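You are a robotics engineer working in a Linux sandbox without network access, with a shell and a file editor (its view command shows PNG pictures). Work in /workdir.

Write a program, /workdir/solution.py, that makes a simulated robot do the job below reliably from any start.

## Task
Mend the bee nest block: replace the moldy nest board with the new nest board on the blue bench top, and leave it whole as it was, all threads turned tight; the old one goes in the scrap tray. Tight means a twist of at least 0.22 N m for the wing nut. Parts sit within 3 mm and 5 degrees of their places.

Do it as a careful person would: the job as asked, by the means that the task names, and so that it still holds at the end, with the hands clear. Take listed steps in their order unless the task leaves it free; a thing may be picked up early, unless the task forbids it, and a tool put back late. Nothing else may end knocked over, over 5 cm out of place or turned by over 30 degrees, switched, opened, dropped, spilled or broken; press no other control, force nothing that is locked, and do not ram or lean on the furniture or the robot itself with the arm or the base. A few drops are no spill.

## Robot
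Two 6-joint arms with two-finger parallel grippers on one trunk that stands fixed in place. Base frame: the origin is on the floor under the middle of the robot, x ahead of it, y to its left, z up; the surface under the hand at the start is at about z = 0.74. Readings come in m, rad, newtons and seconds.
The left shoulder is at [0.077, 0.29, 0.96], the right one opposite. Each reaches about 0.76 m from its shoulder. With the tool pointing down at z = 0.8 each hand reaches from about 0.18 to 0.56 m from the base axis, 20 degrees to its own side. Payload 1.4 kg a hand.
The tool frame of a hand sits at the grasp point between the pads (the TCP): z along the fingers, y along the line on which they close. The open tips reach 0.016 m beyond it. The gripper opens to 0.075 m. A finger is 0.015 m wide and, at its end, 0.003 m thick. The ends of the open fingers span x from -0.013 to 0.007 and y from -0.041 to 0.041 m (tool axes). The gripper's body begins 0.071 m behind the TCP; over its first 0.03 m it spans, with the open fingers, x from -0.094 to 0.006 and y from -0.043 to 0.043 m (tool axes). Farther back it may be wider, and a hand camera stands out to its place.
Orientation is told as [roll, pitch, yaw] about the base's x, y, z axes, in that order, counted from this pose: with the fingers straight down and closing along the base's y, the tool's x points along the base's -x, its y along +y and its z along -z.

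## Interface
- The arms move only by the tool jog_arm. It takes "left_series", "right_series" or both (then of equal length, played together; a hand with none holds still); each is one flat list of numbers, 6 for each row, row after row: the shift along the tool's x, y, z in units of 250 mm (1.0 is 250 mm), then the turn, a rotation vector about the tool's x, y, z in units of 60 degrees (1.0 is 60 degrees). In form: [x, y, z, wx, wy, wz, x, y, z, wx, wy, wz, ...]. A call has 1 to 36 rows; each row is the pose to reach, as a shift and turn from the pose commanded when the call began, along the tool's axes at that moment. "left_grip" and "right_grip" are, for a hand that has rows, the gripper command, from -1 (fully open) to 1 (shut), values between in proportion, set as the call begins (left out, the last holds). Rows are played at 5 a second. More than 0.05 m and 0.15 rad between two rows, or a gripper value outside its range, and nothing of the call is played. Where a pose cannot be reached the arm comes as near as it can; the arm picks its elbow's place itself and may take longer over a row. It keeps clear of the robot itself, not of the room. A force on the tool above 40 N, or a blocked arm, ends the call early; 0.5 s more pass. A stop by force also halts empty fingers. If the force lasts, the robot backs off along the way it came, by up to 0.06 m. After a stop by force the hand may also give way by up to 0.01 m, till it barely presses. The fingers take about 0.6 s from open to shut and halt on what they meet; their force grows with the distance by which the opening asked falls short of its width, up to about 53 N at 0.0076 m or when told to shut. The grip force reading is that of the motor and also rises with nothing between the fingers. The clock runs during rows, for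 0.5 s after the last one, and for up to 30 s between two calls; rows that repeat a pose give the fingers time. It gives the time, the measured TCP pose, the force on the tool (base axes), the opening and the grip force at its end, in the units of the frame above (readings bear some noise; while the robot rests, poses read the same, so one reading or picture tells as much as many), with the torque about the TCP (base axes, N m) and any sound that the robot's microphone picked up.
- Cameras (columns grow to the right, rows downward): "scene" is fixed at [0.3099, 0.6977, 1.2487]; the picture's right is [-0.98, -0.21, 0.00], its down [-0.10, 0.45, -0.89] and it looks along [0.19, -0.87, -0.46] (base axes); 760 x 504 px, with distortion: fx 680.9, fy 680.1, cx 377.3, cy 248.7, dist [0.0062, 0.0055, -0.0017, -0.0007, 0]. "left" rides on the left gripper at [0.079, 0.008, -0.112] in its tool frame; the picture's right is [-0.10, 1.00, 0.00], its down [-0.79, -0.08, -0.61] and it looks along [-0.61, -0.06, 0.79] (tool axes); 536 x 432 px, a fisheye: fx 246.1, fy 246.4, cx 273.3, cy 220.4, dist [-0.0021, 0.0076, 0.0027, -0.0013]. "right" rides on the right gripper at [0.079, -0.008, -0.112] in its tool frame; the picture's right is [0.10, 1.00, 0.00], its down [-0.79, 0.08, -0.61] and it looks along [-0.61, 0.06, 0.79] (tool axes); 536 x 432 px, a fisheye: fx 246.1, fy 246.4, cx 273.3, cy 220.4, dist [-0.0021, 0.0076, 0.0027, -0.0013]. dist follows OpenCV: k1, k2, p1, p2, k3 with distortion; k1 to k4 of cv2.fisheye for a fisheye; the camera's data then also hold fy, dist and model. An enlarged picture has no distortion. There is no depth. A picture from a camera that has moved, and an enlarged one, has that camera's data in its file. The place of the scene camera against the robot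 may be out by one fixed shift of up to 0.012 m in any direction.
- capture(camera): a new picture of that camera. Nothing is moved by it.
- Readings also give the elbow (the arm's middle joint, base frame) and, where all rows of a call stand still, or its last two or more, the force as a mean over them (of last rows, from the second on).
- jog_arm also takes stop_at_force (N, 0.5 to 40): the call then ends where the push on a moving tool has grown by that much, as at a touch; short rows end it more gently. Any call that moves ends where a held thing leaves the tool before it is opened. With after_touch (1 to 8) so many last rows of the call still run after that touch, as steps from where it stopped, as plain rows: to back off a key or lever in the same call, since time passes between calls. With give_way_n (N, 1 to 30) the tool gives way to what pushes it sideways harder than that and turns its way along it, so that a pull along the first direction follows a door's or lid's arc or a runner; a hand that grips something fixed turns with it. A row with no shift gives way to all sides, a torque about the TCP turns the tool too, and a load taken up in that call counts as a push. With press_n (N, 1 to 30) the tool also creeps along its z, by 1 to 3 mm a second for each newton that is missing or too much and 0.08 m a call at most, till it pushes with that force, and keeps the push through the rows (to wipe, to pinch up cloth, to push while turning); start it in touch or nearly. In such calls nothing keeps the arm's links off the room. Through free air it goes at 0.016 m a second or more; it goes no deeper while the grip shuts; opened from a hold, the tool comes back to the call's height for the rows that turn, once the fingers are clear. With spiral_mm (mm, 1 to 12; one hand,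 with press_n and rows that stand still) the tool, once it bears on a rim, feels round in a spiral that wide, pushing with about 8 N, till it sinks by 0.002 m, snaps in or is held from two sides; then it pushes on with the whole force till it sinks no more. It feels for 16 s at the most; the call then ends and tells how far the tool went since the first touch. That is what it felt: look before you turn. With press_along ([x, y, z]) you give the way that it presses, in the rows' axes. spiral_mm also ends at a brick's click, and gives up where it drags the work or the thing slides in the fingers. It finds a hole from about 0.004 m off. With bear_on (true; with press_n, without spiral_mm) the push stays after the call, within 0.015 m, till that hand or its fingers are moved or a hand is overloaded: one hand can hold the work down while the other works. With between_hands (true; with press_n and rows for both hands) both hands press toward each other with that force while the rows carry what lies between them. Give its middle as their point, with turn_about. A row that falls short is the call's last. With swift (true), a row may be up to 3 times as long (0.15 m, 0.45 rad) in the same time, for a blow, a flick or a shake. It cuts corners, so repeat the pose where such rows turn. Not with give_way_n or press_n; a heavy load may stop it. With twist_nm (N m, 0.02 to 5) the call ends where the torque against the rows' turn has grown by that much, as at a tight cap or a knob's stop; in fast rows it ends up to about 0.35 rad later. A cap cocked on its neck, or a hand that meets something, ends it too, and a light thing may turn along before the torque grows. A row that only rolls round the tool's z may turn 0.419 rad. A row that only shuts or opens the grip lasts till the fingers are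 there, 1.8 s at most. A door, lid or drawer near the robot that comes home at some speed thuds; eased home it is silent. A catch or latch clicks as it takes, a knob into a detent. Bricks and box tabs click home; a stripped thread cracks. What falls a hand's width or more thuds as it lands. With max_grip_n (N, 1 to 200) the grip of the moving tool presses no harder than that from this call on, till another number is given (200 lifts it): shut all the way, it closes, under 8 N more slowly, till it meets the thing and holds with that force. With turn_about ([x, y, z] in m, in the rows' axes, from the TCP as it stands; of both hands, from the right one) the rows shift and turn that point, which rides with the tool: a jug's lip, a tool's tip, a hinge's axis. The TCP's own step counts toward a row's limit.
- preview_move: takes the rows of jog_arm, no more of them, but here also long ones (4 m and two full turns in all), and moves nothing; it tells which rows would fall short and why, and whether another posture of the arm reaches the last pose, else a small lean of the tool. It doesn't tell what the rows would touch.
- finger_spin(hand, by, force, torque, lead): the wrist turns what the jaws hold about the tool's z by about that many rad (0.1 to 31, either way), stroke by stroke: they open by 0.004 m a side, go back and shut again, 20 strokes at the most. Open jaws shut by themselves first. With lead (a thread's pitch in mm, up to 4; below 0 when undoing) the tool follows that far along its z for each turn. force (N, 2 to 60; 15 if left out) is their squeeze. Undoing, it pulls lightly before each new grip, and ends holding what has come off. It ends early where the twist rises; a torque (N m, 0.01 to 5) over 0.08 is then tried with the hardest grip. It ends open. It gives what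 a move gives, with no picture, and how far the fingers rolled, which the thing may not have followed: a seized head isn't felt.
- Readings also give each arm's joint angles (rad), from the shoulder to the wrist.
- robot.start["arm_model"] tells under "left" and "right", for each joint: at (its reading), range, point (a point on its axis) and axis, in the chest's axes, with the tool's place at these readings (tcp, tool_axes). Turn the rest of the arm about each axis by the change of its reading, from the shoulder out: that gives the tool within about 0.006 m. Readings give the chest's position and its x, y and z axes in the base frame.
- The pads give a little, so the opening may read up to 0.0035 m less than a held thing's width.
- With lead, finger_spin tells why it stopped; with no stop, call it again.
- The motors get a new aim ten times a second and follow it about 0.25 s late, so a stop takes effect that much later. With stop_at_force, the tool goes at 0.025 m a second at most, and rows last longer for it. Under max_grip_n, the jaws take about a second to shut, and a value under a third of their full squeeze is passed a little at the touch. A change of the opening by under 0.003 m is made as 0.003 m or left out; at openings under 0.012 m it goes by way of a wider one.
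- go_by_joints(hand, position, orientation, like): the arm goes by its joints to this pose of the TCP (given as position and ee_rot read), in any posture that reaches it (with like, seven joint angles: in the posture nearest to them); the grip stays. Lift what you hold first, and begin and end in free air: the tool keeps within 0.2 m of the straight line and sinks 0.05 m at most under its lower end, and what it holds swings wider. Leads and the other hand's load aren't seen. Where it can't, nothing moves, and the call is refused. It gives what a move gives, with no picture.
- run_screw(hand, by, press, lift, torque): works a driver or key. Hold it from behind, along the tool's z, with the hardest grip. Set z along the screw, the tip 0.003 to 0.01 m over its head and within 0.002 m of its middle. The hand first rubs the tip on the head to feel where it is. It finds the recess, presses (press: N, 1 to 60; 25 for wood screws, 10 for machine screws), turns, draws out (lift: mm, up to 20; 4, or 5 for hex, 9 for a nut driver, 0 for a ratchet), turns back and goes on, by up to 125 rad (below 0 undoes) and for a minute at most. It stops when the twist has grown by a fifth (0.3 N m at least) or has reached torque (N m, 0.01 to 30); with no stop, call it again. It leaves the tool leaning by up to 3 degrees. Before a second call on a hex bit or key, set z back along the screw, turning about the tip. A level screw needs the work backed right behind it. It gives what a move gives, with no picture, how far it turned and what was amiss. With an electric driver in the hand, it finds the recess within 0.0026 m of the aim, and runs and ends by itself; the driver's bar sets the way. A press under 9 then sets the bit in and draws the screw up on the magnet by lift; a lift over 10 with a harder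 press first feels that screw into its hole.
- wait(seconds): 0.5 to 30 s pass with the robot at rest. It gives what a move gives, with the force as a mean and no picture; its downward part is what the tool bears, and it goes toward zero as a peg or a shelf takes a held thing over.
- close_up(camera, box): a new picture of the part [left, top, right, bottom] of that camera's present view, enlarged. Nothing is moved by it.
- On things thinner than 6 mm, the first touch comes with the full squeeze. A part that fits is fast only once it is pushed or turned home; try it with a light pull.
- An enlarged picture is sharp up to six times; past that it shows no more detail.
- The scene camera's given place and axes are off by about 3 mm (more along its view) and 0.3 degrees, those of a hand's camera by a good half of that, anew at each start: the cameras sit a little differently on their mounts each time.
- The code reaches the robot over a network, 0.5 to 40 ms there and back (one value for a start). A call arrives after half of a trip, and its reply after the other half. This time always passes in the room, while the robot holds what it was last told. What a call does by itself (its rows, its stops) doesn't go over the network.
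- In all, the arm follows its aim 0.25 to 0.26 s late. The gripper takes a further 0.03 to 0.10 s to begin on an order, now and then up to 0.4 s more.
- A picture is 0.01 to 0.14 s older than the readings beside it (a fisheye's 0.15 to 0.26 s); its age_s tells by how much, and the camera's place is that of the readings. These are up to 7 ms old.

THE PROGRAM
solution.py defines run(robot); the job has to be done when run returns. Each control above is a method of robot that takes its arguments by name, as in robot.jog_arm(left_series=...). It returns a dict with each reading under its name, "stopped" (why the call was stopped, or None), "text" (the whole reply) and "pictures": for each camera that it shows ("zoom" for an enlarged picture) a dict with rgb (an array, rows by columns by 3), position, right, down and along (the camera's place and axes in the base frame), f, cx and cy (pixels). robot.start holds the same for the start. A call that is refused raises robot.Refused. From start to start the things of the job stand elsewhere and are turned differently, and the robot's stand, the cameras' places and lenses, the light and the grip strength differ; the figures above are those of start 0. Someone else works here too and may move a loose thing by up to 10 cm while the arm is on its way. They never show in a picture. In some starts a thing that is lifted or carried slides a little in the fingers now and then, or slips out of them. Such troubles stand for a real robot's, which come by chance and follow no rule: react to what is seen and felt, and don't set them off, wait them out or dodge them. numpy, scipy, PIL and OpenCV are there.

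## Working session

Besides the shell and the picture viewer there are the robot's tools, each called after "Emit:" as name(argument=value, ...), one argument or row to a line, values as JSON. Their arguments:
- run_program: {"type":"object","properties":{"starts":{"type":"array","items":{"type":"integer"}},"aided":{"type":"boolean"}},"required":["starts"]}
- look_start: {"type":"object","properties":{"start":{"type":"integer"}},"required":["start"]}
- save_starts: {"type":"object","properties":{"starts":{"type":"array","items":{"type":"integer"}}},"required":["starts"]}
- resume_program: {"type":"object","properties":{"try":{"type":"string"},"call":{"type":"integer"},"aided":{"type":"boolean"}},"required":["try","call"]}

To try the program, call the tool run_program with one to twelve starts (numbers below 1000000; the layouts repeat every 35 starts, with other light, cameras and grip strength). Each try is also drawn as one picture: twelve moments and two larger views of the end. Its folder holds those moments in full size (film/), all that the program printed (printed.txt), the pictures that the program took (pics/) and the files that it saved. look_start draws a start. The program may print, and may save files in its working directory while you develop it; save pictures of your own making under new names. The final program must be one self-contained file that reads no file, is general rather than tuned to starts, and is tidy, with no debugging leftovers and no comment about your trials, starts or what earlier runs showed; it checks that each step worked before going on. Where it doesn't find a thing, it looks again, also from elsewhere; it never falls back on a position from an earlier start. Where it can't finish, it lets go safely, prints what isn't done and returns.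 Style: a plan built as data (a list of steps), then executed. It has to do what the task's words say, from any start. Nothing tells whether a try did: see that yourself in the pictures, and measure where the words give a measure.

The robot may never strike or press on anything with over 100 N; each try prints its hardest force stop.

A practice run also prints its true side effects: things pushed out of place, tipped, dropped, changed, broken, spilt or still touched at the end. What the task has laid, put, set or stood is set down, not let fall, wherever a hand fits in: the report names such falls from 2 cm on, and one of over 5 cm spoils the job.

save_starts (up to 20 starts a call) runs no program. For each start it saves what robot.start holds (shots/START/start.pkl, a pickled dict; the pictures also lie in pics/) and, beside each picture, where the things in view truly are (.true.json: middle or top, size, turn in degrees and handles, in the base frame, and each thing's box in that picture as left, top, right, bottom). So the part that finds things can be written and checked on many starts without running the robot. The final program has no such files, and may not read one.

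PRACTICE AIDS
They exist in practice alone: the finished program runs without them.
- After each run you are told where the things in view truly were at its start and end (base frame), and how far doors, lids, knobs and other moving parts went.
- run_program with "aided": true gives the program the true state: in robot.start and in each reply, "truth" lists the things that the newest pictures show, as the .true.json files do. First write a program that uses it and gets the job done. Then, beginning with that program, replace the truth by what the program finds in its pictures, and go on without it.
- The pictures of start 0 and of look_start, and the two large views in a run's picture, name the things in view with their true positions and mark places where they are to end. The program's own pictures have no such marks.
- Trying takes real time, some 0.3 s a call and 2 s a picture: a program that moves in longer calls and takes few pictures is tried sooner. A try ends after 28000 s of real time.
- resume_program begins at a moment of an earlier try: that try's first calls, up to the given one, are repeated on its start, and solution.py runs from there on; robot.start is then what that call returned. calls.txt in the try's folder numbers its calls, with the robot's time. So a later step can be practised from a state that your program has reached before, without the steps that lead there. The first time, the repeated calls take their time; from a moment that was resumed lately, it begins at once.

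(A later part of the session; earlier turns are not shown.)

```bash
cd /workdir/dev && cat src/f_*.py
```

```text
# ---------------------------------------------------------------- the things, and looking at them

QUALITY = {"foot": 0.55, "board": 0.56, "roof": 0.56, "tray": 0.56, "nut": 0.45, "toppled": 0.42}
LENIENT, CONVINCING = 0.66, 0.6
VAGUENESS = {"nut": np.array([0.3, 0.3, 5, 100, 100, 30]) * MM, "toppled": np.array([1, 1, 3, 300, 400, 60]) * MM,
             "tray": six(4 * MM, 0.02), "askew": np.array([1, 1, 4, 40, 40, 10]) * MM}
LEEWAY = {"nut": (0, 0, 0.25), "toppled": (0.15, 0.25, 0.15), "askew": (0.03, 0.02, 0.01)}
WIDE = np.array([10 * MM, 10 * MM, 8 * MM, 0.04, 0.04, 0.08])
AS_IT_IS = [np.eye(4)]
ANY_TURN = [level(0, 0, 0, yaw * DEG) for yaw in range(0, 180, 20)]
SLIGHT_TURNS = [level(0, 0, 0, yaw * DEG) for yaw in (0, -10, 10)]
LEANING = [pose((0, 0, 10 * MM), np.array(tilt) * way * DEG) for tilt in ((14, 0, 0), (28, 0, 0), (0, 10, 0))
           for way in (-1, 1)]


class Place:
    """Where on the bench something of this length stands: x, y and yaw, as entries of the belief."""

    def __init__(self, belief, T, length=FOOT[0]):
        self.belief, self.length = belief, length
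        self.index = belief.add(np.zeros(3), np.zeros(3))
        self.move(T)

    def pose(self, entries=None):
        x, y, yaw = self.belief.mean[self.index] if entries is None else entries
        return level(x, y, BENCH_Z, yaw)

    def move(self, T):
        self.belief.mean[self.index] = [*T[:2, 3], yaw_of(T)]

    def loosen(self, doubt):
        self.belief.loosen(self.index, [doubt, doubt, 2 * doubt / self.length])


class Thing:
    """A thing at an offset from its base, which is a place or the arm that holds it.

    `seat` is its pose in the whole block; `missing` tells that it has yet to be seen where it is thought to be.
    A nut that lies on its side is of the kind "toppled".
    """

    def __init__(self, name, kind, seat=None):
        self.name, self.kind, self.seat, self.hue = name, kind, seat, HUES.get(kind)
        self.base, self.offset, self.missing = None, np.eye(4), True

    @property
    def size(self):
        return SIZES[self.kind]

    def manner(self):
        """Its kind, or that it rests at a slant."""
        return "askew" if tilt_of(self.offset) > 1 * DEG else self.kind

    def pose(self):
        return self.base.pose() @ self.offset

    def corners(self):
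        return carry(self.pose(), box(self.size))

    def attach(self, base, offset):
        self.base, self.offset, self.missing = base, offset, False

    def is_under(self, points):
        return (np.abs(carry(inv(self.pose()), points)[:, :2]) < self.size[:2] / 2).all()


class Scene:
    """The things of the job, and what the hands' cameras tell of them."""

    def __init__(self, robot):
        self.belief = Belief()
        self.arms = [Arm(robot, side, self.belief) for side in ("left", "right")]
        self.block = Place(self.belief, np.eye(4))
        self.foot = Thing("the block", "foot", np.eye(4))
        self.layers = [Thing(f"nest board {k + 1}", "board", level(0, 0, FOOT[2] + k * BOARD[2], 0))
                       for k in range(BOARD_COUNT)]
        self.layers.append(Thing("the roof", "roof", level(0, 0, SEAT - ROOF[2], 0)))
        self.nuts = [Thing(f"wing nut {k + 1}", "nut", level(x, 0, SEAT, 90 * DEG))
                     for k, x in enumerate((ROD_X, -ROD_X))]
        self.new, self.tray = Thing("the new nest board", "board"), Thing("the scrap tray", "tray")
        self.things = [self.foot, *self.layers, *self.nuts, self.new, self.tray]
        for part in (self.foot, *self.layers, *self.nuts):
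            part.attach(self.block, part.seat)
        self.foot.missing, self.map = True, None

    def known(self):
        return [thing for thing in self.things if not thing.missing]

    def lost(self):
        return [thing for thing in self.things if thing.missing]

    def standing(self):
        return [thing for thing in self.known() if isinstance(thing.base, Place)]

    def held(self, arm):
        return next((thing for thing in self.things if thing.base is arm), None)

    def stack(self):
        """The layers that are on the rods, from the bottom up."""
        layers = [thing for thing in self.known() if thing.base is self.block and thing.kind in ("board", "roof")]
        return sorted(layers, key=lambda layer: layer.offset[2, 3])

    def height_of(self, part):
        return part.pose()[2, 3] - BENCH_Z

    def fallen(self, part, T):
        """The pose in which a part rests straight below a pose."""
        floors = [other.pose()[2, 3] + (TRAY_FLOOR if other is self.tray else other.size[2])
                  for other in self.standing()
                  if other is not part and other not in self.nuts and other.is_under(T[None, :3, 3])]
        return level(*T[:2, 3], max(floors, default=BENCH_Z), yaw_of(T))

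    def put(self, thing, T, doubt):
        """Note that a thing stands by itself at about this pose."""
        place = self.block if thing is self.foot else Place(self.belief, T, thing.size[0])
        place.move(T)
        place.loosen(doubt)
        thing.attach(place, inv(place.pose()) @ T)

    def is_over_rods(self, part):
        return np.linalg.norm((inv(self.block.pose()) @ part.pose() - part.seat)[:2, 3]) < 10 * MM

    def lose(self, part):
        """Note that a part has left the fingers, and is to be looked for below them."""
        if self.is_over_rods(part) and part.kind != "toppled":
            part.attach(self.block, inv(self.block.pose()) @ part.pose())
        else:
            self.put(part, self.fallen(part, part.pose()), 10 * MM)
        part.missing = True

    def shape_of(self, thing):
        """A thing's shape, and the things that this shape stands for."""
        shape, stack = SHAPES[thing.kind], self.stack() if thing is self.foot else []
        if stack:
            shape += SHAPES[stack[-1].kind].at(stack[-1].offset)
        if len(stack) > 1:
            shape += cuboid(BOARD * [1, 1, len(stack) - 1]).at(stack[0].seat)
        return shape, [thing, *stack]

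    def fit(self, arm, thing, T, spread, picture=None, stances=AS_IT_IS, demand=1.0):
        """A thing's pose in the camera's frame, from about T; None if the picture does not show it there."""
        shape, members = self.shape_of(thing)
        others = [BULK[other.kind].at(other.pose()) for other in self.known()
                  if other not in members and not (other.base is self.block and self.foot.missing)]
        cover = total(others).blank(0.4 * MM) + hand_shape(arm.opening).at(arm.pose()).blank(0.8 * MM)
        if picture is None:
            points = (shape.at(T) + cover).seen_from(arm.camera()[:3, 3])[:, 0]
            if arm.sees(points).sum() < 30:
                return None
            picture = arm.photo(np.vstack([points + 2 * spread[:3] * way for way in (-1, 1)]))
        fits = [fit_shape(picture, shape + cover.at(inv(G)), inv(arm.camera()) @ G, spread) for G in T @ stances]
        best = max(filter(None, fits), key=lambda fit: fit.quality, default=None)
        return best if best and best.quality > demand * QUALITY[thing.kind] else None

    def mismatch(self, arm, thing, seen):
        """The entries of the belief that decide where a standing thing shows, and how they miss the pose seen."""
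        return (np.append(arm.errors, thing.base.index),
                lambda x: as_six(inv(arm.camera(x[:-3]) @ seen) @ thing.base.pose(x[-3:]) @ thing.offset))

    def learn(self, arm, thing, fit):
        """Correct a standing thing's place, and the arm's errors, by a fit; False if the two disagree."""
        same_way = np.cos(yaw_of(arm.camera() @ fit.pose) - yaw_of(thing.pose())) > 0
        noise = 2 * fit.covariance + np.diag(VAGUENESS.get(thing.manner(), six(0.25 * MM, 0.001)) ** 2)
        return self.belief.update(*self.mismatch(arm, thing, turned(fit.pose, 0 if same_way else np.pi)), noise)

    def locate(self, arm, thing, doubt, picture=None, demand=1.0):
        """Look for a standing thing near its known place, from which it may have moved by `doubt`."""
        thing.base.loosen(doubt)
        index, miss = self.mismatch(arm, thing, inv(arm.camera()) @ thing.pose())
        _, _, covariance = self.belief.linearise(index, miss, self.belief.mean[index])
        spread = np.minimum(np.sqrt(np.diag(covariance)) + six(0.6 * MM, 0.002), WIDE)
        spread[3:] = np.maximum(spread[3:], LEEWAY.get(thing.manner(), 0))
        fit = self.fit(arm, thing, thing.pose(), spread, picture, demand=demand)
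        return fit is not None and self.learn(arm, thing, fit)

    def look(self, arm, thing, doubt=1 * MM, picture=None):
        if not (self.locate(arm, thing, doubt, picture) or self.locate(arm, thing, 6 * MM, demand=LENIENT)):
            thing.missing = True
            raise Trouble(f"{thing.name} is not where it was")

    def likely_poses(self, thing, view):
        """Where a view suggests that a thing stands, and where it was last thought to be."""
        others = [other for other in self.standing() if other not in (thing, self.tray)
                  and not (other.base is self.block and (thing is self.foot or self.foot.missing))]
        cover = total(solid(other.corners()) for other in others).blank(2 * MM)
        faces = [(thing, 0)]
        if thing is self.foot:
            faces = [(top, top.offset[2, 3]) for top in self.stack()[-1:]] + faces
        elif thing.base and self.height_of(thing) > 10 * MM:
            faces.append((thing, self.fallen(thing, thing.pose())[2, 3] - BENCH_Z))
        poses = [view.candidates(face.size, face.hue, floor + face.size[2] / 2, cover) for face, floor in faces]
        if self.map:
            poses = [[T for T in some if distance(T, thing.pose()) < 0.25 and self.map.gap(T[None, :3, 3]) > 0]
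                     for some in poses]
        poses = [T for some in poses for T in some[:3]]
        if self.map or not thing.missing:
            poses.insert(0 if self.map else 1, thing.pose())
        return poses if thing in (self.foot, self.tray) else [self.fallen(thing, T) for T in poses]

    def spot(self, arm, thing, view):
        """Look for a standing thing all over a view; a part may have fallen, and lie on its side or at a slant."""
        ways = [(thing.kind, SLIGHT_TURNS, WIDE)]
        if thing in self.nuts:
            ways = [("nut", ANY_TURN, np.array([4, 4, 2, 10, 10, 150]) * MM),
                    ("toppled", both_ways(np.array(ANY_TURN)), np.array([4, 4, 2, 150, 250, 150]) * MM)]
        elif self.map and thing.kind in ("board", "roof"):
            ways.append((thing.kind, LEANING, WIDE * [1, 1, 1, 2, 1.5, 1]))
        doubtful = []
        for T, (kind, stances, spread) in itertools.product(self.likely_poses(thing, view), ways):
            thing.kind = kind
            fit = self.fit(arm, thing, T, spread, stances=stances)
            if fit and fit.quality < CONVINCING:
                doubtful.append((fit, kind, T[2, 3]))
            elif fit and self.adopt(arm, thing, fit, kind, T[2, 3]):
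                return True
        return any(self.adopt(arm, thing, *find) for find in sorted(doubtful, key=lambda find: -find[0].quality))

    def adopt(self, arm, thing, fit, kind, floor):
        """Take it that a fit shows a thing that rests at this height, unless the two disagree."""
        before, thing.kind = (thing.base, thing.offset, thing.missing), kind
        if thing.missing:
            found = arm.camera() @ fit.pose
            if thing.base and thing.kind != "toppled" and np.cos(yaw_of(found) - yaw_of(thing.pose())) < 0:
                found = turned(found, np.pi)
            askew = self.map and thing.kind in ("board", "roof") and tilt_of(found) > 4 * DEG
            self.put(thing, found if askew else level(*found[:2, 3], floor, yaw_of(found)), 50 * MM)
        if self.learn(arm, thing, fit):
            arm.calibrated |= thing is self.foot
            return True
        if thing is self.foot:
            self.belief.loosen(arm.offsets, np.full(6, 0.01))
        thing.base, thing.offset, thing.missing = before
        return False

    def spot_on_rods(self, arm, part):
        """Look for a part that was lost over the rods, at every height at which it can have stayed."""
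        top, nut = [self.foot, *self.stack()][-1], part in self.nuts
        if nut:
            part.kind = "nut"
        lowest, yaw = top.offset[2, 3] + top.size[2], yaw_of(part.offset)
        spread = np.array([1.5 * MM, 1.5 * MM, 3 * MM, 0.01, 0.02, 0.15 if nut else 0.01])
        for height in np.arange(lowest, ROD_TOP + 5 * MM, 9 * MM):
            T = self.block.pose() @ level(part.seat[0, 3], 0, height, yaw)
            fit = self.fit(arm, part, T, spread, stances=ANY_TURN if nut else AS_IT_IS)
            found = fit and inv(self.block.pose()) @ arm.camera() @ fit.pose
            if fit and found[2, 3] > lowest - 4 * MM:
                height = found[2, 3] if found[2, 3] > lowest + 3 * MM else lowest
                part.attach(self.block, level(part.seat[0, 3], 0, height, yaw_of(found)))
                return True
        return False

    def look_round(self, arm):
        """Look for the block and for all that is missing; gives the picture and the motors' angles."""
        shot = arm.photo(), arm.motors
        if not arm.fingers_found:
            arm.fingers_found = arm.find_fingers()
        self.spot(arm, self.foot, arm.view(*shot))
        for thing in self.lost():
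            if thing is not self.foot and not (thing.base is self.block and self.spot_on_rods(arm, thing)):
                self.spot(arm, thing, arm.view(*shot))
        return shot

    def in_fingers(self, part):
        return abs(part.base.opening - part.size[1]) < 5 * MM

    def check_grip(self, part):
        if not self.in_fingers(part):
            raise Trouble(f"{part.name} is not in the fingers")

    def gauge_held(self, part):
        """Measure how a part sits in the fingers."""
        self.check_grip(part)
        if part.kind == "toppled":
            return
        arm = part.base
        close = np.array([2.5 * MM, 0.6 * MM, 2 * MM, 0.012, 0.04, 0.15 if part.kind == "nut" else 0.01])
        fit = (self.fit(arm, part, part.pose(), close)
               or self.fit(arm, part, part.pose(), close * [4, 1, 3, 1, 5, 2], demand=LENIENT))
        if fit is None:
            raise Trouble(f"cannot make out {part.name} in the fingers")
        part.offset = inv(arm.pose()) @ arm.camera() @ fit.pose

    def gauge_nut(self, arm, nut, search=False):
        """Measure the block, and the turn and the height of a nut on its rod."""
        picture = arm.photo(carry(nut.pose(), corners((-0.04, -0.04, -0.005), (0.04, 0.04, 0.02))))
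        self.look(arm, self.foot, picture=picture)
        spread = np.array([0.5 * MM, 0.5 * MM, 1.5 * MM, 0.003, 0.003, 0.15])
        fit = (not search and self.fit(arm, nut, nut.pose(), spread, picture)
               or self.fit(arm, nut, nut.pose(), spread, picture, ANY_TURN, LENIENT))
        if fit is None:
            nut.missing = True
            raise Trouble(f"cannot make out {nut.name} on its rod")
        found = inv(self.block.pose()) @ arm.camera() @ fit.pose
        nut.offset = level(nut.seat[0, 3], 0, found[2, 3], yaw_of(found))

    def shades(self, arm):
        """How bright the side of each nest board in the block is."""
        picture = arm.photo(carry(self.block.pose(), box(np.append(ROOF[:2], SEAT))))
        seen = inv(arm.camera()) @ self.block.pose()
        side = np.sign(inv(seen)[1, 3]) * BOARD[1] / 2
        face = lattice(np.linspace(-0.06, 0.06, 30), [side], np.linspace(4, 11, 4) * MM).reshape(-1, 3)
        pixels = [picture.project(carry(seen @ board.seat, face)) for board in self.layers[:-1]]
        return np.median(tones(picture.colours(np.array(pixels))).sum(2), axis=1)

    def clearance(self, points, ignore=None):
        """How far points are from all that stands on the bench, but for what stands at one place."""
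        gaps = [gap_to_box(points, np.eye(4), ROBOT_STAND)] + ([self.map.gap(points)] if self.map else [])
        gaps += [np.linalg.norm(points[..., :2] - arm.chain.points[0, :2], axis=-1) - 0.07 for arm in self.arms]
        for thing in self.things:
            if isinstance(thing.base, Place) and not (ignore and distance(thing.base.pose(), ignore.pose()) < 25 * MM):
                gaps.append(gap_to_box(points, thing.pose(), thing.size))
                if thing is self.foot:
                    gaps.append(gap_to_box(points, thing.pose(), np.array([2 * ROD_X + 8 * MM, 20 * MM, ROD_TOP])))
        return np.min(gaps, 0)
```

```bash
cd /workdir/dev && cat src/g_*.py src/i_*.py
```

```text
# ---------------------------------------------------------------- choosing grasps, places and paths

PINCH = 12 * MM
PINCH_HEIGHT = 8 * MM
SWEEP = 98 * DEG
NO_WAY = (-1, None, None, None)


def hand_over(T, lean=0.0, back=0.0):
    """The tool's pose with the fingers pinching at T, `back` of it toward the camera, and leaning that way."""
    return T @ pose((-back, 0, 0), (0, -lean, 0)) @ pose(turn=TOOL_DOWN) @ pose((0, 0, -PINCH))


def grasps_of(kind):
    """Poses of the tool in a part's frame, what each costs, and which let the camera see the rods' foot."""
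    if kind == "toppled":
        ways = np.array([(flip, lean, (np.cos(flip) - lean + 0.14) * 6 * MM)
                         for flip in (0, np.pi) for lean in np.array([9, -15, 22]) * DEG])
    elif kind == "nut":
        ways = lattice([0, np.pi], np.array([6, 10, 14, 20, 32, -15]) * DEG, [0]).reshape(-1, 3)
    else:
        ways = lattice([0, np.pi], np.array([0, 8, 16, 24]) * DEG, np.array([0, 15, 30, 42]) * MM).reshape(-1, 3)
    _, lean, back = ways.T
    tools = np.array([hand_over(level(0, 0, PINCH_HEIGHT, flip), *way) for flip, *way in ways])
    costs = 0.6 * np.abs(lean - 9 * DEG)
    if kind in ("nut", "toppled"):
        return tools, costs, np.full(len(tools), True)
    return tools, costs + 5 * np.abs(back - 18 * MM), (back >= 0.1 * lean - 14 * MM) & (back >= 0.17 * (lean - 8 * DEG))


def footprint(size):
    return lattice(np.linspace(-0.5, 0.5, 7), np.linspace(-0.5, 0.5, 4), [0]).reshape(-1, 3) * size


class Planner(Scene):
    """A merit of 1 means ample reach and room, one of 0 that there is none left."""

    def __init__(self, robot):
        super().__init__(robot)
        self.failed_grasps = []

    def headroom(self, T, place):
        """How far a part or the fingertips rise from a pose to be clear of the place where it is."""
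        return np.maximum(BENCH_Z + ROD_TOP + 16 * MM - T[..., 2, 3], 45 * MM) if place is self.block else 40 * MM

    def merit(self, poses, grasps, place=None):
        """The merit of holding a part, for each arm, grasp and pose; `place` is what it rests on."""
        above = poses.copy()
        above[:, 2, 3] += self.headroom(poses, place)
        tools = np.array([poses, above])[:, None] @ grasps[:, None]
        reach = np.array([arm.slack(tools).min(0) for arm in self.arms]) / 0.15
        hand = hand_points(FULL_OPENING)
        gap, worth = np.full(reach.shape[1:], -1.0), (reach > 0).any(0)
        points, tips = carry(tools[0][worth], hand), hand[:, 2] > -20 * MM
        around = self.clearance(points, place)
        around = np.where(tips, np.maximum(around, 1.5 * MM + 0.1 * around), around - 10 * MM)
        over_bench = points[..., 2] - BENCH_Z + np.where(tips, 15 * MM, -3 * MM)
        gap[worth] = np.minimum(around, over_bench).min(-1).clip(None, 15 * MM)
        for tool in self.failed_grasps:
            gap[worth] -= 12 * MM * (np.abs(points - carry(tool, hand)).max((1, 2)) < 10 * MM)
        return np.minimum(reach, gap / (15 * MM)).clip(-1, 1)

    def ways_to_hold(self, part, threading=False):
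        """The grasps of a part where it is now, with the merit and the cost of each for each arm."""
        if part.base in self.arms:
            return inv(part.offset)[None], np.where([[arm is part.base] for arm in self.arms], 1.0, -9.0), np.zeros(1)
        grasps, costs, sighted = grasps_of(part.kind)
        merit = self.merit(part.pose()[None], grasps, part.base)[..., 0]
        keep = (merit > 0).any(0) & (sighted | (not threading))
        return grasps[keep], merit[:, keep], costs[keep]

    def ways_onward(self, part, targets, place):
        """Like ways_to_hold, for a part at the best of the targets."""
        grasps, costs, sighted = grasps_of(part.kind)
        return grasps, self.merit(targets, grasps, place).max(2) - 9 * (~sighted & (place is self.block)), costs

    def best_transfer(self, part, targets, place):
        """The merit, arm, grasp and target of the best way to take a part to one of the targets."""
        grasps, at_source, costs = self.ways_to_hold(part, place is self.block)
        if not len(grasps):
            return NO_WAY
        merit = np.minimum(at_source[..., None], self.merit(targets, grasps, place))
        a, g, t = np.unravel_index((merit - costs[:, None] - 0.002 * np.arange(len(targets))).argmax(), merit.shape)
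        return merit[a, g, t], self.arms[a], grasps[g], targets[t]

    def free_spots(self, part, margin):
        """Poses on the bare bench with a margin round the part, the nearest ones first."""
        ground = footprint(np.maximum(part.size, BOARD[1]))
        cells = GRID[::5, ::5][self.map.room[::5, ::5] > BOARD[1] / 2 + margin / 2]
        spots = np.array([pose(cell) @ turn for cell in cells for turn in ANY_TURN])
        spots = spots[on_grid(self.map.room, carry(spots, ground)).min(1) > margin / 2]
        place = part.base if isinstance(part.base, Place) and part.base is not self.block else None
        spots = spots[self.clearance(carry(spots, ground + [0, 0, 8 * MM]), place).min(1) > margin]
        return spots[np.argsort(np.linalg.norm(spots[:, :2, 3] - part.pose()[:2, 3], axis=1), kind="stable")]

    def best_spot(self, part, onward=None):
        """Like best_transfer, to a free spot from which the part can be taken again in one of the `onward` ways."""
        grasps, at_source, costs = self.ways_to_hold(part)
        best = NO_WAY
        for margin, worth in ((32 * MM, 1.0), (20 * MM, 0.6)) if len(grasps) else ():
            spots = self.free_spots(part, margin)
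            for first in range(0, len(spots), 60):
                some = spots[first:first + 60]
                score = np.minimum(at_source[..., None], self.merit(some, grasps)) - costs[:, None]
                if onward and score.max() > best[0]:
                    later, at_end, later_costs = onward
                    back = np.minimum(at_end[..., None], self.merit(some, later)) - later_costs[:, None]
                    score = np.minimum(score, back.max((0, 1))) + 0.05 * score
                a, g, t = np.unravel_index(score.argmax(), score.shape)
                value = min(score[a, g, t], worth) - 0.5 * np.linalg.norm(some[t, :2, 3] - part.pose()[:2, 3])
                if value > best[0] and score[a, g, t] > -0.1:
                    best = (value, self.arms[a], grasps[g], some[t])
                if best[0] > min(worth, at_source.max()) - 0.5 * np.linalg.norm(some[-1, :2, 3] - part.pose()[:2, 3]) - 0.1:
                    break
        if best[1] is None:
            raise Trouble(f"there is no free spot within reach for {part.name}")
        return best

    def ease(self, nut, poses, place):
        """How well a nut could be taken at each of these poses."""
        grasps, costs, _ = grasps_of(nut.kind)
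        return (self.merit(poses, grasps, place) - costs[:, None]).max((0, 1))

    def best_drag(self, nut):
        """The arm, grasp and end pose for drawing a nut along the bench, pinched from any side."""
        grasps = np.array([hand_over(level(0, 0, PINCH_HEIGHT, yaw * DEG), lean * DEG)
                           for lean in (9, -15, 22, -27, 36) for yaw in range(0, 360, 20)])
        shifts = np.array([level(0, 0, 0, way * DEG)[:3, 0] * far * MM for far in (40, 70) for way in range(0, 360, 30)])
        ways = np.array([[pose(shift * share) @ nut.pose() for share in (0.4, 0.7, 1)] for shift in shifts])
        room = np.minimum(self.clearance(ways[..., :3, 3] + [0, 0, 8 * MM], nut.base),
                          on_grid(self.map.room, ways[..., :3, 3]))
        ends = ways[:, -1]
        worth = self.ease(nut, ends, nut.base) + 10 * room[:, -1].clip(None, 0.1) - 9 * (room.min(1) < 15 * MM)
        merit = self.merit(np.array([nut.pose(), *ends]), grasps, nut.base)
        merit = np.minimum(merit[..., :1], merit[..., 1:]) + 0.2 * grasps[:, None, 2, 2] ** 2
        a, g, e = np.unravel_index((merit + 0.5 * worth).argmax(), merit.shape)
        if merit[a, g, e] < -0.3 or worth[e] < -2:
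            raise Trouble(f"no hand can get at {nut.name}")
        return self.arms[a], grasps[g], ends[e]

    def best_wrench(self, rod):
        """The merit, arm, grasp and middle heading for turning a nut that sits at this pose."""
        grasps, costs, _ = (ways[:4] for ways in grasps_of("nut"))
        choices = []
        for arm in self.arms:
            middle = arm.chain.bearing(rod)
            poses = np.array([level(*rod[:3, 3] + [0, 0, rise], middle + turn)
                              for turn in np.linspace(-SWEEP, SWEEP, 7) for rise in (0, 30 * MM)])
            merits = (arm.slack(poses @ grasps[:, None]).min(1) / 0.15).clip(-1, 1.5)
            choices += [(merit - cost, arm, grasp, middle) for merit, cost, grasp in zip(merits, costs, grasps)]
        return max(choices, key=lambda choice: choice[0])

    def work_merit(self, T):
        """How well the arms could work on the block if it stood at a pose."""
        nuts = min(self.best_wrench(T @ nut.seat)[0] for nut in self.nuts)
        if nuts < 0:
            return nuts
        grasps, costs, sighted = grasps_of("board")
        boards = self.merit((T @ self.new.seat)[None], grasps, self.block)[..., 0] - costs
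        return min(nuts, boards[:, sighted].max() + 0.1, boards.max(1).min() + 0.5)

    def best_work_pose(self):
        """The pose nearest to the block's own, with a free way to it, at which it is well within reach."""
        here = self.block.pose()
        shifts = lattice(np.arange(-14, 5), np.arange(-10, 11), [0]).reshape(-1, 3) * 10 * MM
        best = (self.work_merit(here) + 0.3, here)
        for shift in shifts[np.argsort(np.linalg.norm(shifts, axis=1), kind="stable")][1:]:
            if best[0] > 0.8:
                break
            way = np.array([pose(shift * share) @ here for share in (0.5, 1)])
            points = carry(way, footprint(FOOT) + [0, 0, 8 * MM])
            if on_grid(self.map.room, points).min() > 8 * MM and self.clearance(points, self.block).min() > 22 * MM:
                best = max(best, (self.work_merit(way[1]) - 0.001, way[1]), key=lambda choice: choice[0])
        return best[1]

    def aloft(self, arm, T, height):
        """The posture at or above a height over a pose, drawn in toward the shoulder as far as need be."""
        T = raised(T, max(height - T[2, 3], 0))
        inward = unit((arm.chain.points[0] - T[:3, 3]) * [1, 1, 0])
        poses = np.array([pose(inward * step) @ T for step in np.arange(20) * 10 * MM])
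        return arm.chain.inverse(poses[(arm.slack(poses) > 0.03).argmax()])

    def best_trail(self, arm, goal):
        """Postures that lead to a pose, as low as is clear of everything."""
        start, end = arm.joints(), arm.chain.inverse(goal)
        if arm.slack(goal) < -0.08:
            raise Trouble(f"the {arm.side} arm cannot reach there")
        points = hand_points(arm.opening)
        for thing in self.known():
            if thing.base is arm:
                points = np.vstack([points, carry(thing.offset, footprint(thing.size))])
        best = (-np.inf, None)
        for height in (None, 0.81, 0.85, 0.89, 0.92, 0.95, 0.98):
            stops = [start, *(self.aloft(arm, T, height) for T in (arm.pose(), goal) if height), end]
            if np.isnan(stops).any():
                continue
            trail = np.vstack([np.linspace(a, b, 25) for a, b in zip(stops, stops[1:])])
            tools = arm.chain.forward(trail)
            swept = carry(tools, points)
            gap = np.minimum(self.clearance(swept), swept[..., 2] - BENCH_Z).min(1)
            gone = np.append(0, np.cumsum(strides(tools)))
            wanted = np.minimum(gap[0] + 0.15 * gone, gap[-1] + 0.15 * (gone[-1] - gone)).clip(None, 25 * MM)
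            best = max(best, ((gap - wanted).min(), trail), key=lambda choice: choice[0])
            if best[0] > -3 * MM:
                break
        return best[1]


# ---------------------------------------------------------------- the job

LOOKOUTS = [(0.3, 0.17, 0), (0.27, 0.34, 20), (0.33, 0.06, -22), (0.36, 0.25, 0), (0.2, 0.14, -15)]
TRAY_SPOTS = [(0, 0), (12, 0), (-12, 0), (0, 10), (0, -10), (10, 10), (-10, 10), (10, -10), (-10, -10)]
ATTEMPTS = 12


class Job(Hands):
    """The steps of the plan. Each can be run again after a trouble, and goes on from where things are."""

    def __init__(self, robot):
        super().__init__(robot)
        self.moldy = None
        self.home = Place(self.belief, np.eye(4))

    def look_from(self, arm, lookout):
        x, y, yaw = lookout
        self.open_hand(arm)
        self.travel(arm, hand_over(level(x, y * arm.sign, 0.99, yaw * DEG * arm.sign), 17 * DEG))
        return self.look_round(arm)

    def survey(self):
        """Find every thing and the free room on the bench, from more lookouts if need be."""
        shots = []
        for lookouts in (LOOKOUTS[:2], LOOKOUTS[2:]):
            if not shots or self.lost() or not all(arm.calibrated for arm in self.arms):
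                shots += [(arm, self.look_from(arm, lookout)) for arm in self.arms for lookout in lookouts]
        self.check_found()
        self.map = Map([arm.view(*shot) for arm, shot in shots], self.standing())

    def check_found(self):
        if self.lost():
            raise Trouble("cannot find " + " or ".join(thing.name for thing in self.lost()))

    def dark_board(self):
        """The board in the block whose side is far darker than the others, if there is one."""
        for lookout in LOOKOUTS:
            for arm in self.arms[::-1]:
                self.look_from(arm, lookout)
                eye = inv(self.block.pose()) @ arm.camera()
                if abs(eye[1, 3]) > 0.1 and self.locate(arm, self.foot, 1 * MM, demand=LENIENT):
                    shades = self.shades(arm)
                    return self.layers[shades.argmin()] if np.diff(np.sort(shades))[0] > 0.4 else None
        raise Trouble("cannot see the side of the block")

    def find_moldy(self):
        self.moldy = self.dark_board()
        if self.moldy is None:
            raise Trouble("no board looks moldy")
        self.moldy.name, self.moldy.hue, self.new.seat = "the moldy board", None, self.moldy.seat
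        self.belief.copy(self.block.index, self.home.index)

    def bring_block_near(self):
        goal = self.best_work_pose()
        if distance(goal, self.block.pose()) > 5 * MM:
            self.shift_block(Place(self.belief, goal))

    def is_at_rest(self, part):
        return part.base is not self.block and part.base not in self.arms and part.manner() == part.kind

    def is_on_bench(self, part):
        return self.is_at_rest(part) and self.height_of(part) < 2 * MM

    def take_off_nut(self, nut):
        wrench = Wrench(self, nut)
        if nut.base is self.block:
            wrench.unscrew()
        self.stand_up(nut)
        if not self.is_on_bench(nut):
            self.lay_down(nut, wrench.ways_to_hold())

    def lay_aside(self, layer, support):
        """Move a layer from the rods onto the one that was laid aside before it, or else to a free spot."""
        on_top = support and raised(support.pose(), support.size[2])
        if self.is_on_bench(layer) or support and self.is_at_rest(layer) and distance(layer.pose(), on_top) < 15 * MM:
            return
        merit, arm, grasp, target = self.best_transfer(layer, both_ways(on_top), support.base) if support else NO_WAY
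        if merit < 0.1:
            return self.lay_down(layer, self.ways_onward(layer, (self.block.pose() @ layer.seat)[None], self.block))
        self.take(arm, layer, grasp)
        self.set_down(layer, target)

    def in_tray(self, board):
        return self.is_at_rest(board) and self.height_of(board) < 10 * MM and self.tray.is_under(board.corners())

    def scrap(self, board):
        if self.in_tray(board):
            return
        spots = both_ways(np.array([level(x * MM, 0, TRAY_FLOOR, yaw * DEG) for x, yaw in TRAY_SPOTS]))
        target = self.bring(board, self.tray.pose() @ spots, self.tray.base)
        arm, spot = board.base, inv(self.tray.pose()) @ target
        self.travel(arm, raised(target, 70 * MM) @ inv(board.offset))
        self.look(arm, self.tray, 3 * MM)
        self.set_down(board, self.tray.pose() @ spot)
        if not self.in_tray(board):
            raise Trouble(f"{board.name} is not in the tray")

    def is_seated(self, layer):
        return layer.base is self.block and abs(self.height_of(layer) - layer.seat[2, 3]) < 3 * MM

    def put_on(self, layer):
        if self.is_seated(layer):
            return
        seat = self.block.pose() @ layer.seat
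        target = self.bring(layer, both_ways(seat) if layer is self.new else seat[None], self.block)
        arm = layer.base
        self.thread(layer, target, layer.seat[2, 3])
        if self.height_of(layer) - layer.seat[2, 3] > 3 * MM:
            raise Trouble(f"{layer.name} is not down on its seat")
        arm.relax()
        arm.grip(FULL_OPENING)
        layer.attach(self.block, layer.seat)
        self.withdraw(arm, self.headroom(seat, self.block))
        self.look(arm, self.foot)

    def fetch_nut(self, wrench):
        """Get a loose nut into the hand that is to turn it, by way of the other hand if need be."""
        nut, arm, ways = wrench.nut, wrench.arm, wrench.ways_to_hold()

        def merits():
            return self.merit(nut.pose()[None], ways[0], nut.base)[self.arms.index(arm), :, 0]

        self.stand_up(nut)
        if nut.base is arm and abs(tilt_of(nut.offset) - tilt_of(wrench.grasp)) < 3 * DEG:
            return
        if nut.base in self.arms or merits().max() < 0.1:
            self.lay_down(nut, ways)
        self.take(arm, nut, ways[0][merits().argmax()])

    def screw_on(self, nut):
        wrench = Wrench(self, nut)
        if nut.base is self.block:
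            wrench.come(TIGHTEN)
        else:
            self.fetch_nut(wrench)
            wrench.start_thread()
        wrench.run_down()
        wrench.leave()

    def tighten(self, nut):
        wrench = Wrench(self, nut)
        wrench.come(TIGHTEN)
        wrench.tighten()
        wrench.leave()

    def return_block(self):
        for _ in range(3):
            if np.abs(carry(self.block.pose(), box(FOOT)) - carry(self.home.pose(), box(FOOT))).max() < 2.5 * MM:
                return
            self.shift_block(self.home)
        if distance(self.block.pose(), self.home.pose()) > 15 * MM:
            raise Trouble("the block is not back in its place")

    def inspect(self):
        if self.dark_board():
            raise Trouble("there is still a dark board in the block")

    def free_hand(self, arm):
        """Take a hand up from whatever it was at, with its part if it still has it and that comes along."""
        arm.relax()
        part = self.held(arm)
        if part and self.in_fingers(part) and self.is_over_rods(part) and self.height_of(part) < ROD_TOP:
            try:
                self.glide(part, ROD_TOP + 3 * MM)
            except Trouble:
                self.lose(part)
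        elif part and not self.in_fingers(part):
            self.lose(part)
        if not self.held(arm):
            self.open_hand(arm)
        if arm.pose()[2, 3] < 0.92:
            self.withdraw(arm, 0.92 - arm.pose()[2, 3])

    def recover(self):
        """After a trouble: free the hands, and find what is not where it was."""
        for arm in self.arms:
            self.free_hand(arm)
        free = sorted((arm for arm in self.arms if not self.held(arm)), key=lambda arm: arm.pose()[2, 3])
        self.block.loosen(2 * MM)
        if self.lost():
            self.look_round(free[0])
        for lookouts, arm in itertools.product((LOOKOUTS[:2], LOOKOUTS[2:]), free) if self.map else ():
            for lookout in lookouts:
                if self.lost():
                    self.look_from(arm, lookout)
        if self.map:
            self.check_found()

    def stand_clear(self):
        """Put down whatever is still held, and take both hands away."""
        for arm in self.arms:
            self.free_hand(arm)
        for arm in self.arms:
            if self.held(arm):
                self.lay_down(self.held(arm))
            self.park(arm)


def first_steps(job):
    return [("find the things on the bench", job.survey),
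            ("tell which board is moldy", job.find_moldy)]


def repair_steps(job):
    above = job.layers[:job.layers.index(job.moldy):-1]
    return [("bring the block within easy reach", job.bring_block_near),
            *[(f"take off {nut.name}", job.take_off_nut, nut) for nut in job.nuts],
            *[(f"lay {layer.name} aside", job.lay_aside, layer, support)
              for layer, support in zip(above, [None, *above])],
            ("put the moldy board in the scrap tray", job.scrap, job.moldy),
            *[(f"put {layer.name} on the block", job.put_on, layer) for layer in [job.new, *above[::-1]]],
            *[(f"screw {nut.name} on", job.screw_on, nut) for nut in job.nuts],
            *[(f"tighten {nut.name}", job.tighten, nut) for nut in job.nuts],
            *[(f"check that {nut.name} is still tight", job.tighten, nut) for nut in job.nuts],
            ("put the block back in its place", job.return_block),
            ("look the block over", job.inspect)]


def last_steps(job):
    return [("take the hands away", job.stand_clear)]


def execute(job, plan):
    """Run the steps in their order, each until it has worked; tells whether all of them did."""
    for k, (what, action, *things) in enumerate(plan):
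        for attempt in range(ATTEMPTS):
            try:
                if attempt and action != job.stand_clear:
                    job.recover()
                action(*things)
                print("done:", what)
                break
            except Exception as trouble:
                print(f"trying to {what}: {trouble}")
        else:
            print("not done:", "; ".join(step[0] for step in plan[k:]))
            return False
    return True


def run(robot):
    job = Job(robot)
    mended = execute(job, first_steps(job)) and execute(job, repair_steps(job))
    execute(job, last_steps(job))
    print("The nest block is mended." if mended else "The nest block is not mended.")
```

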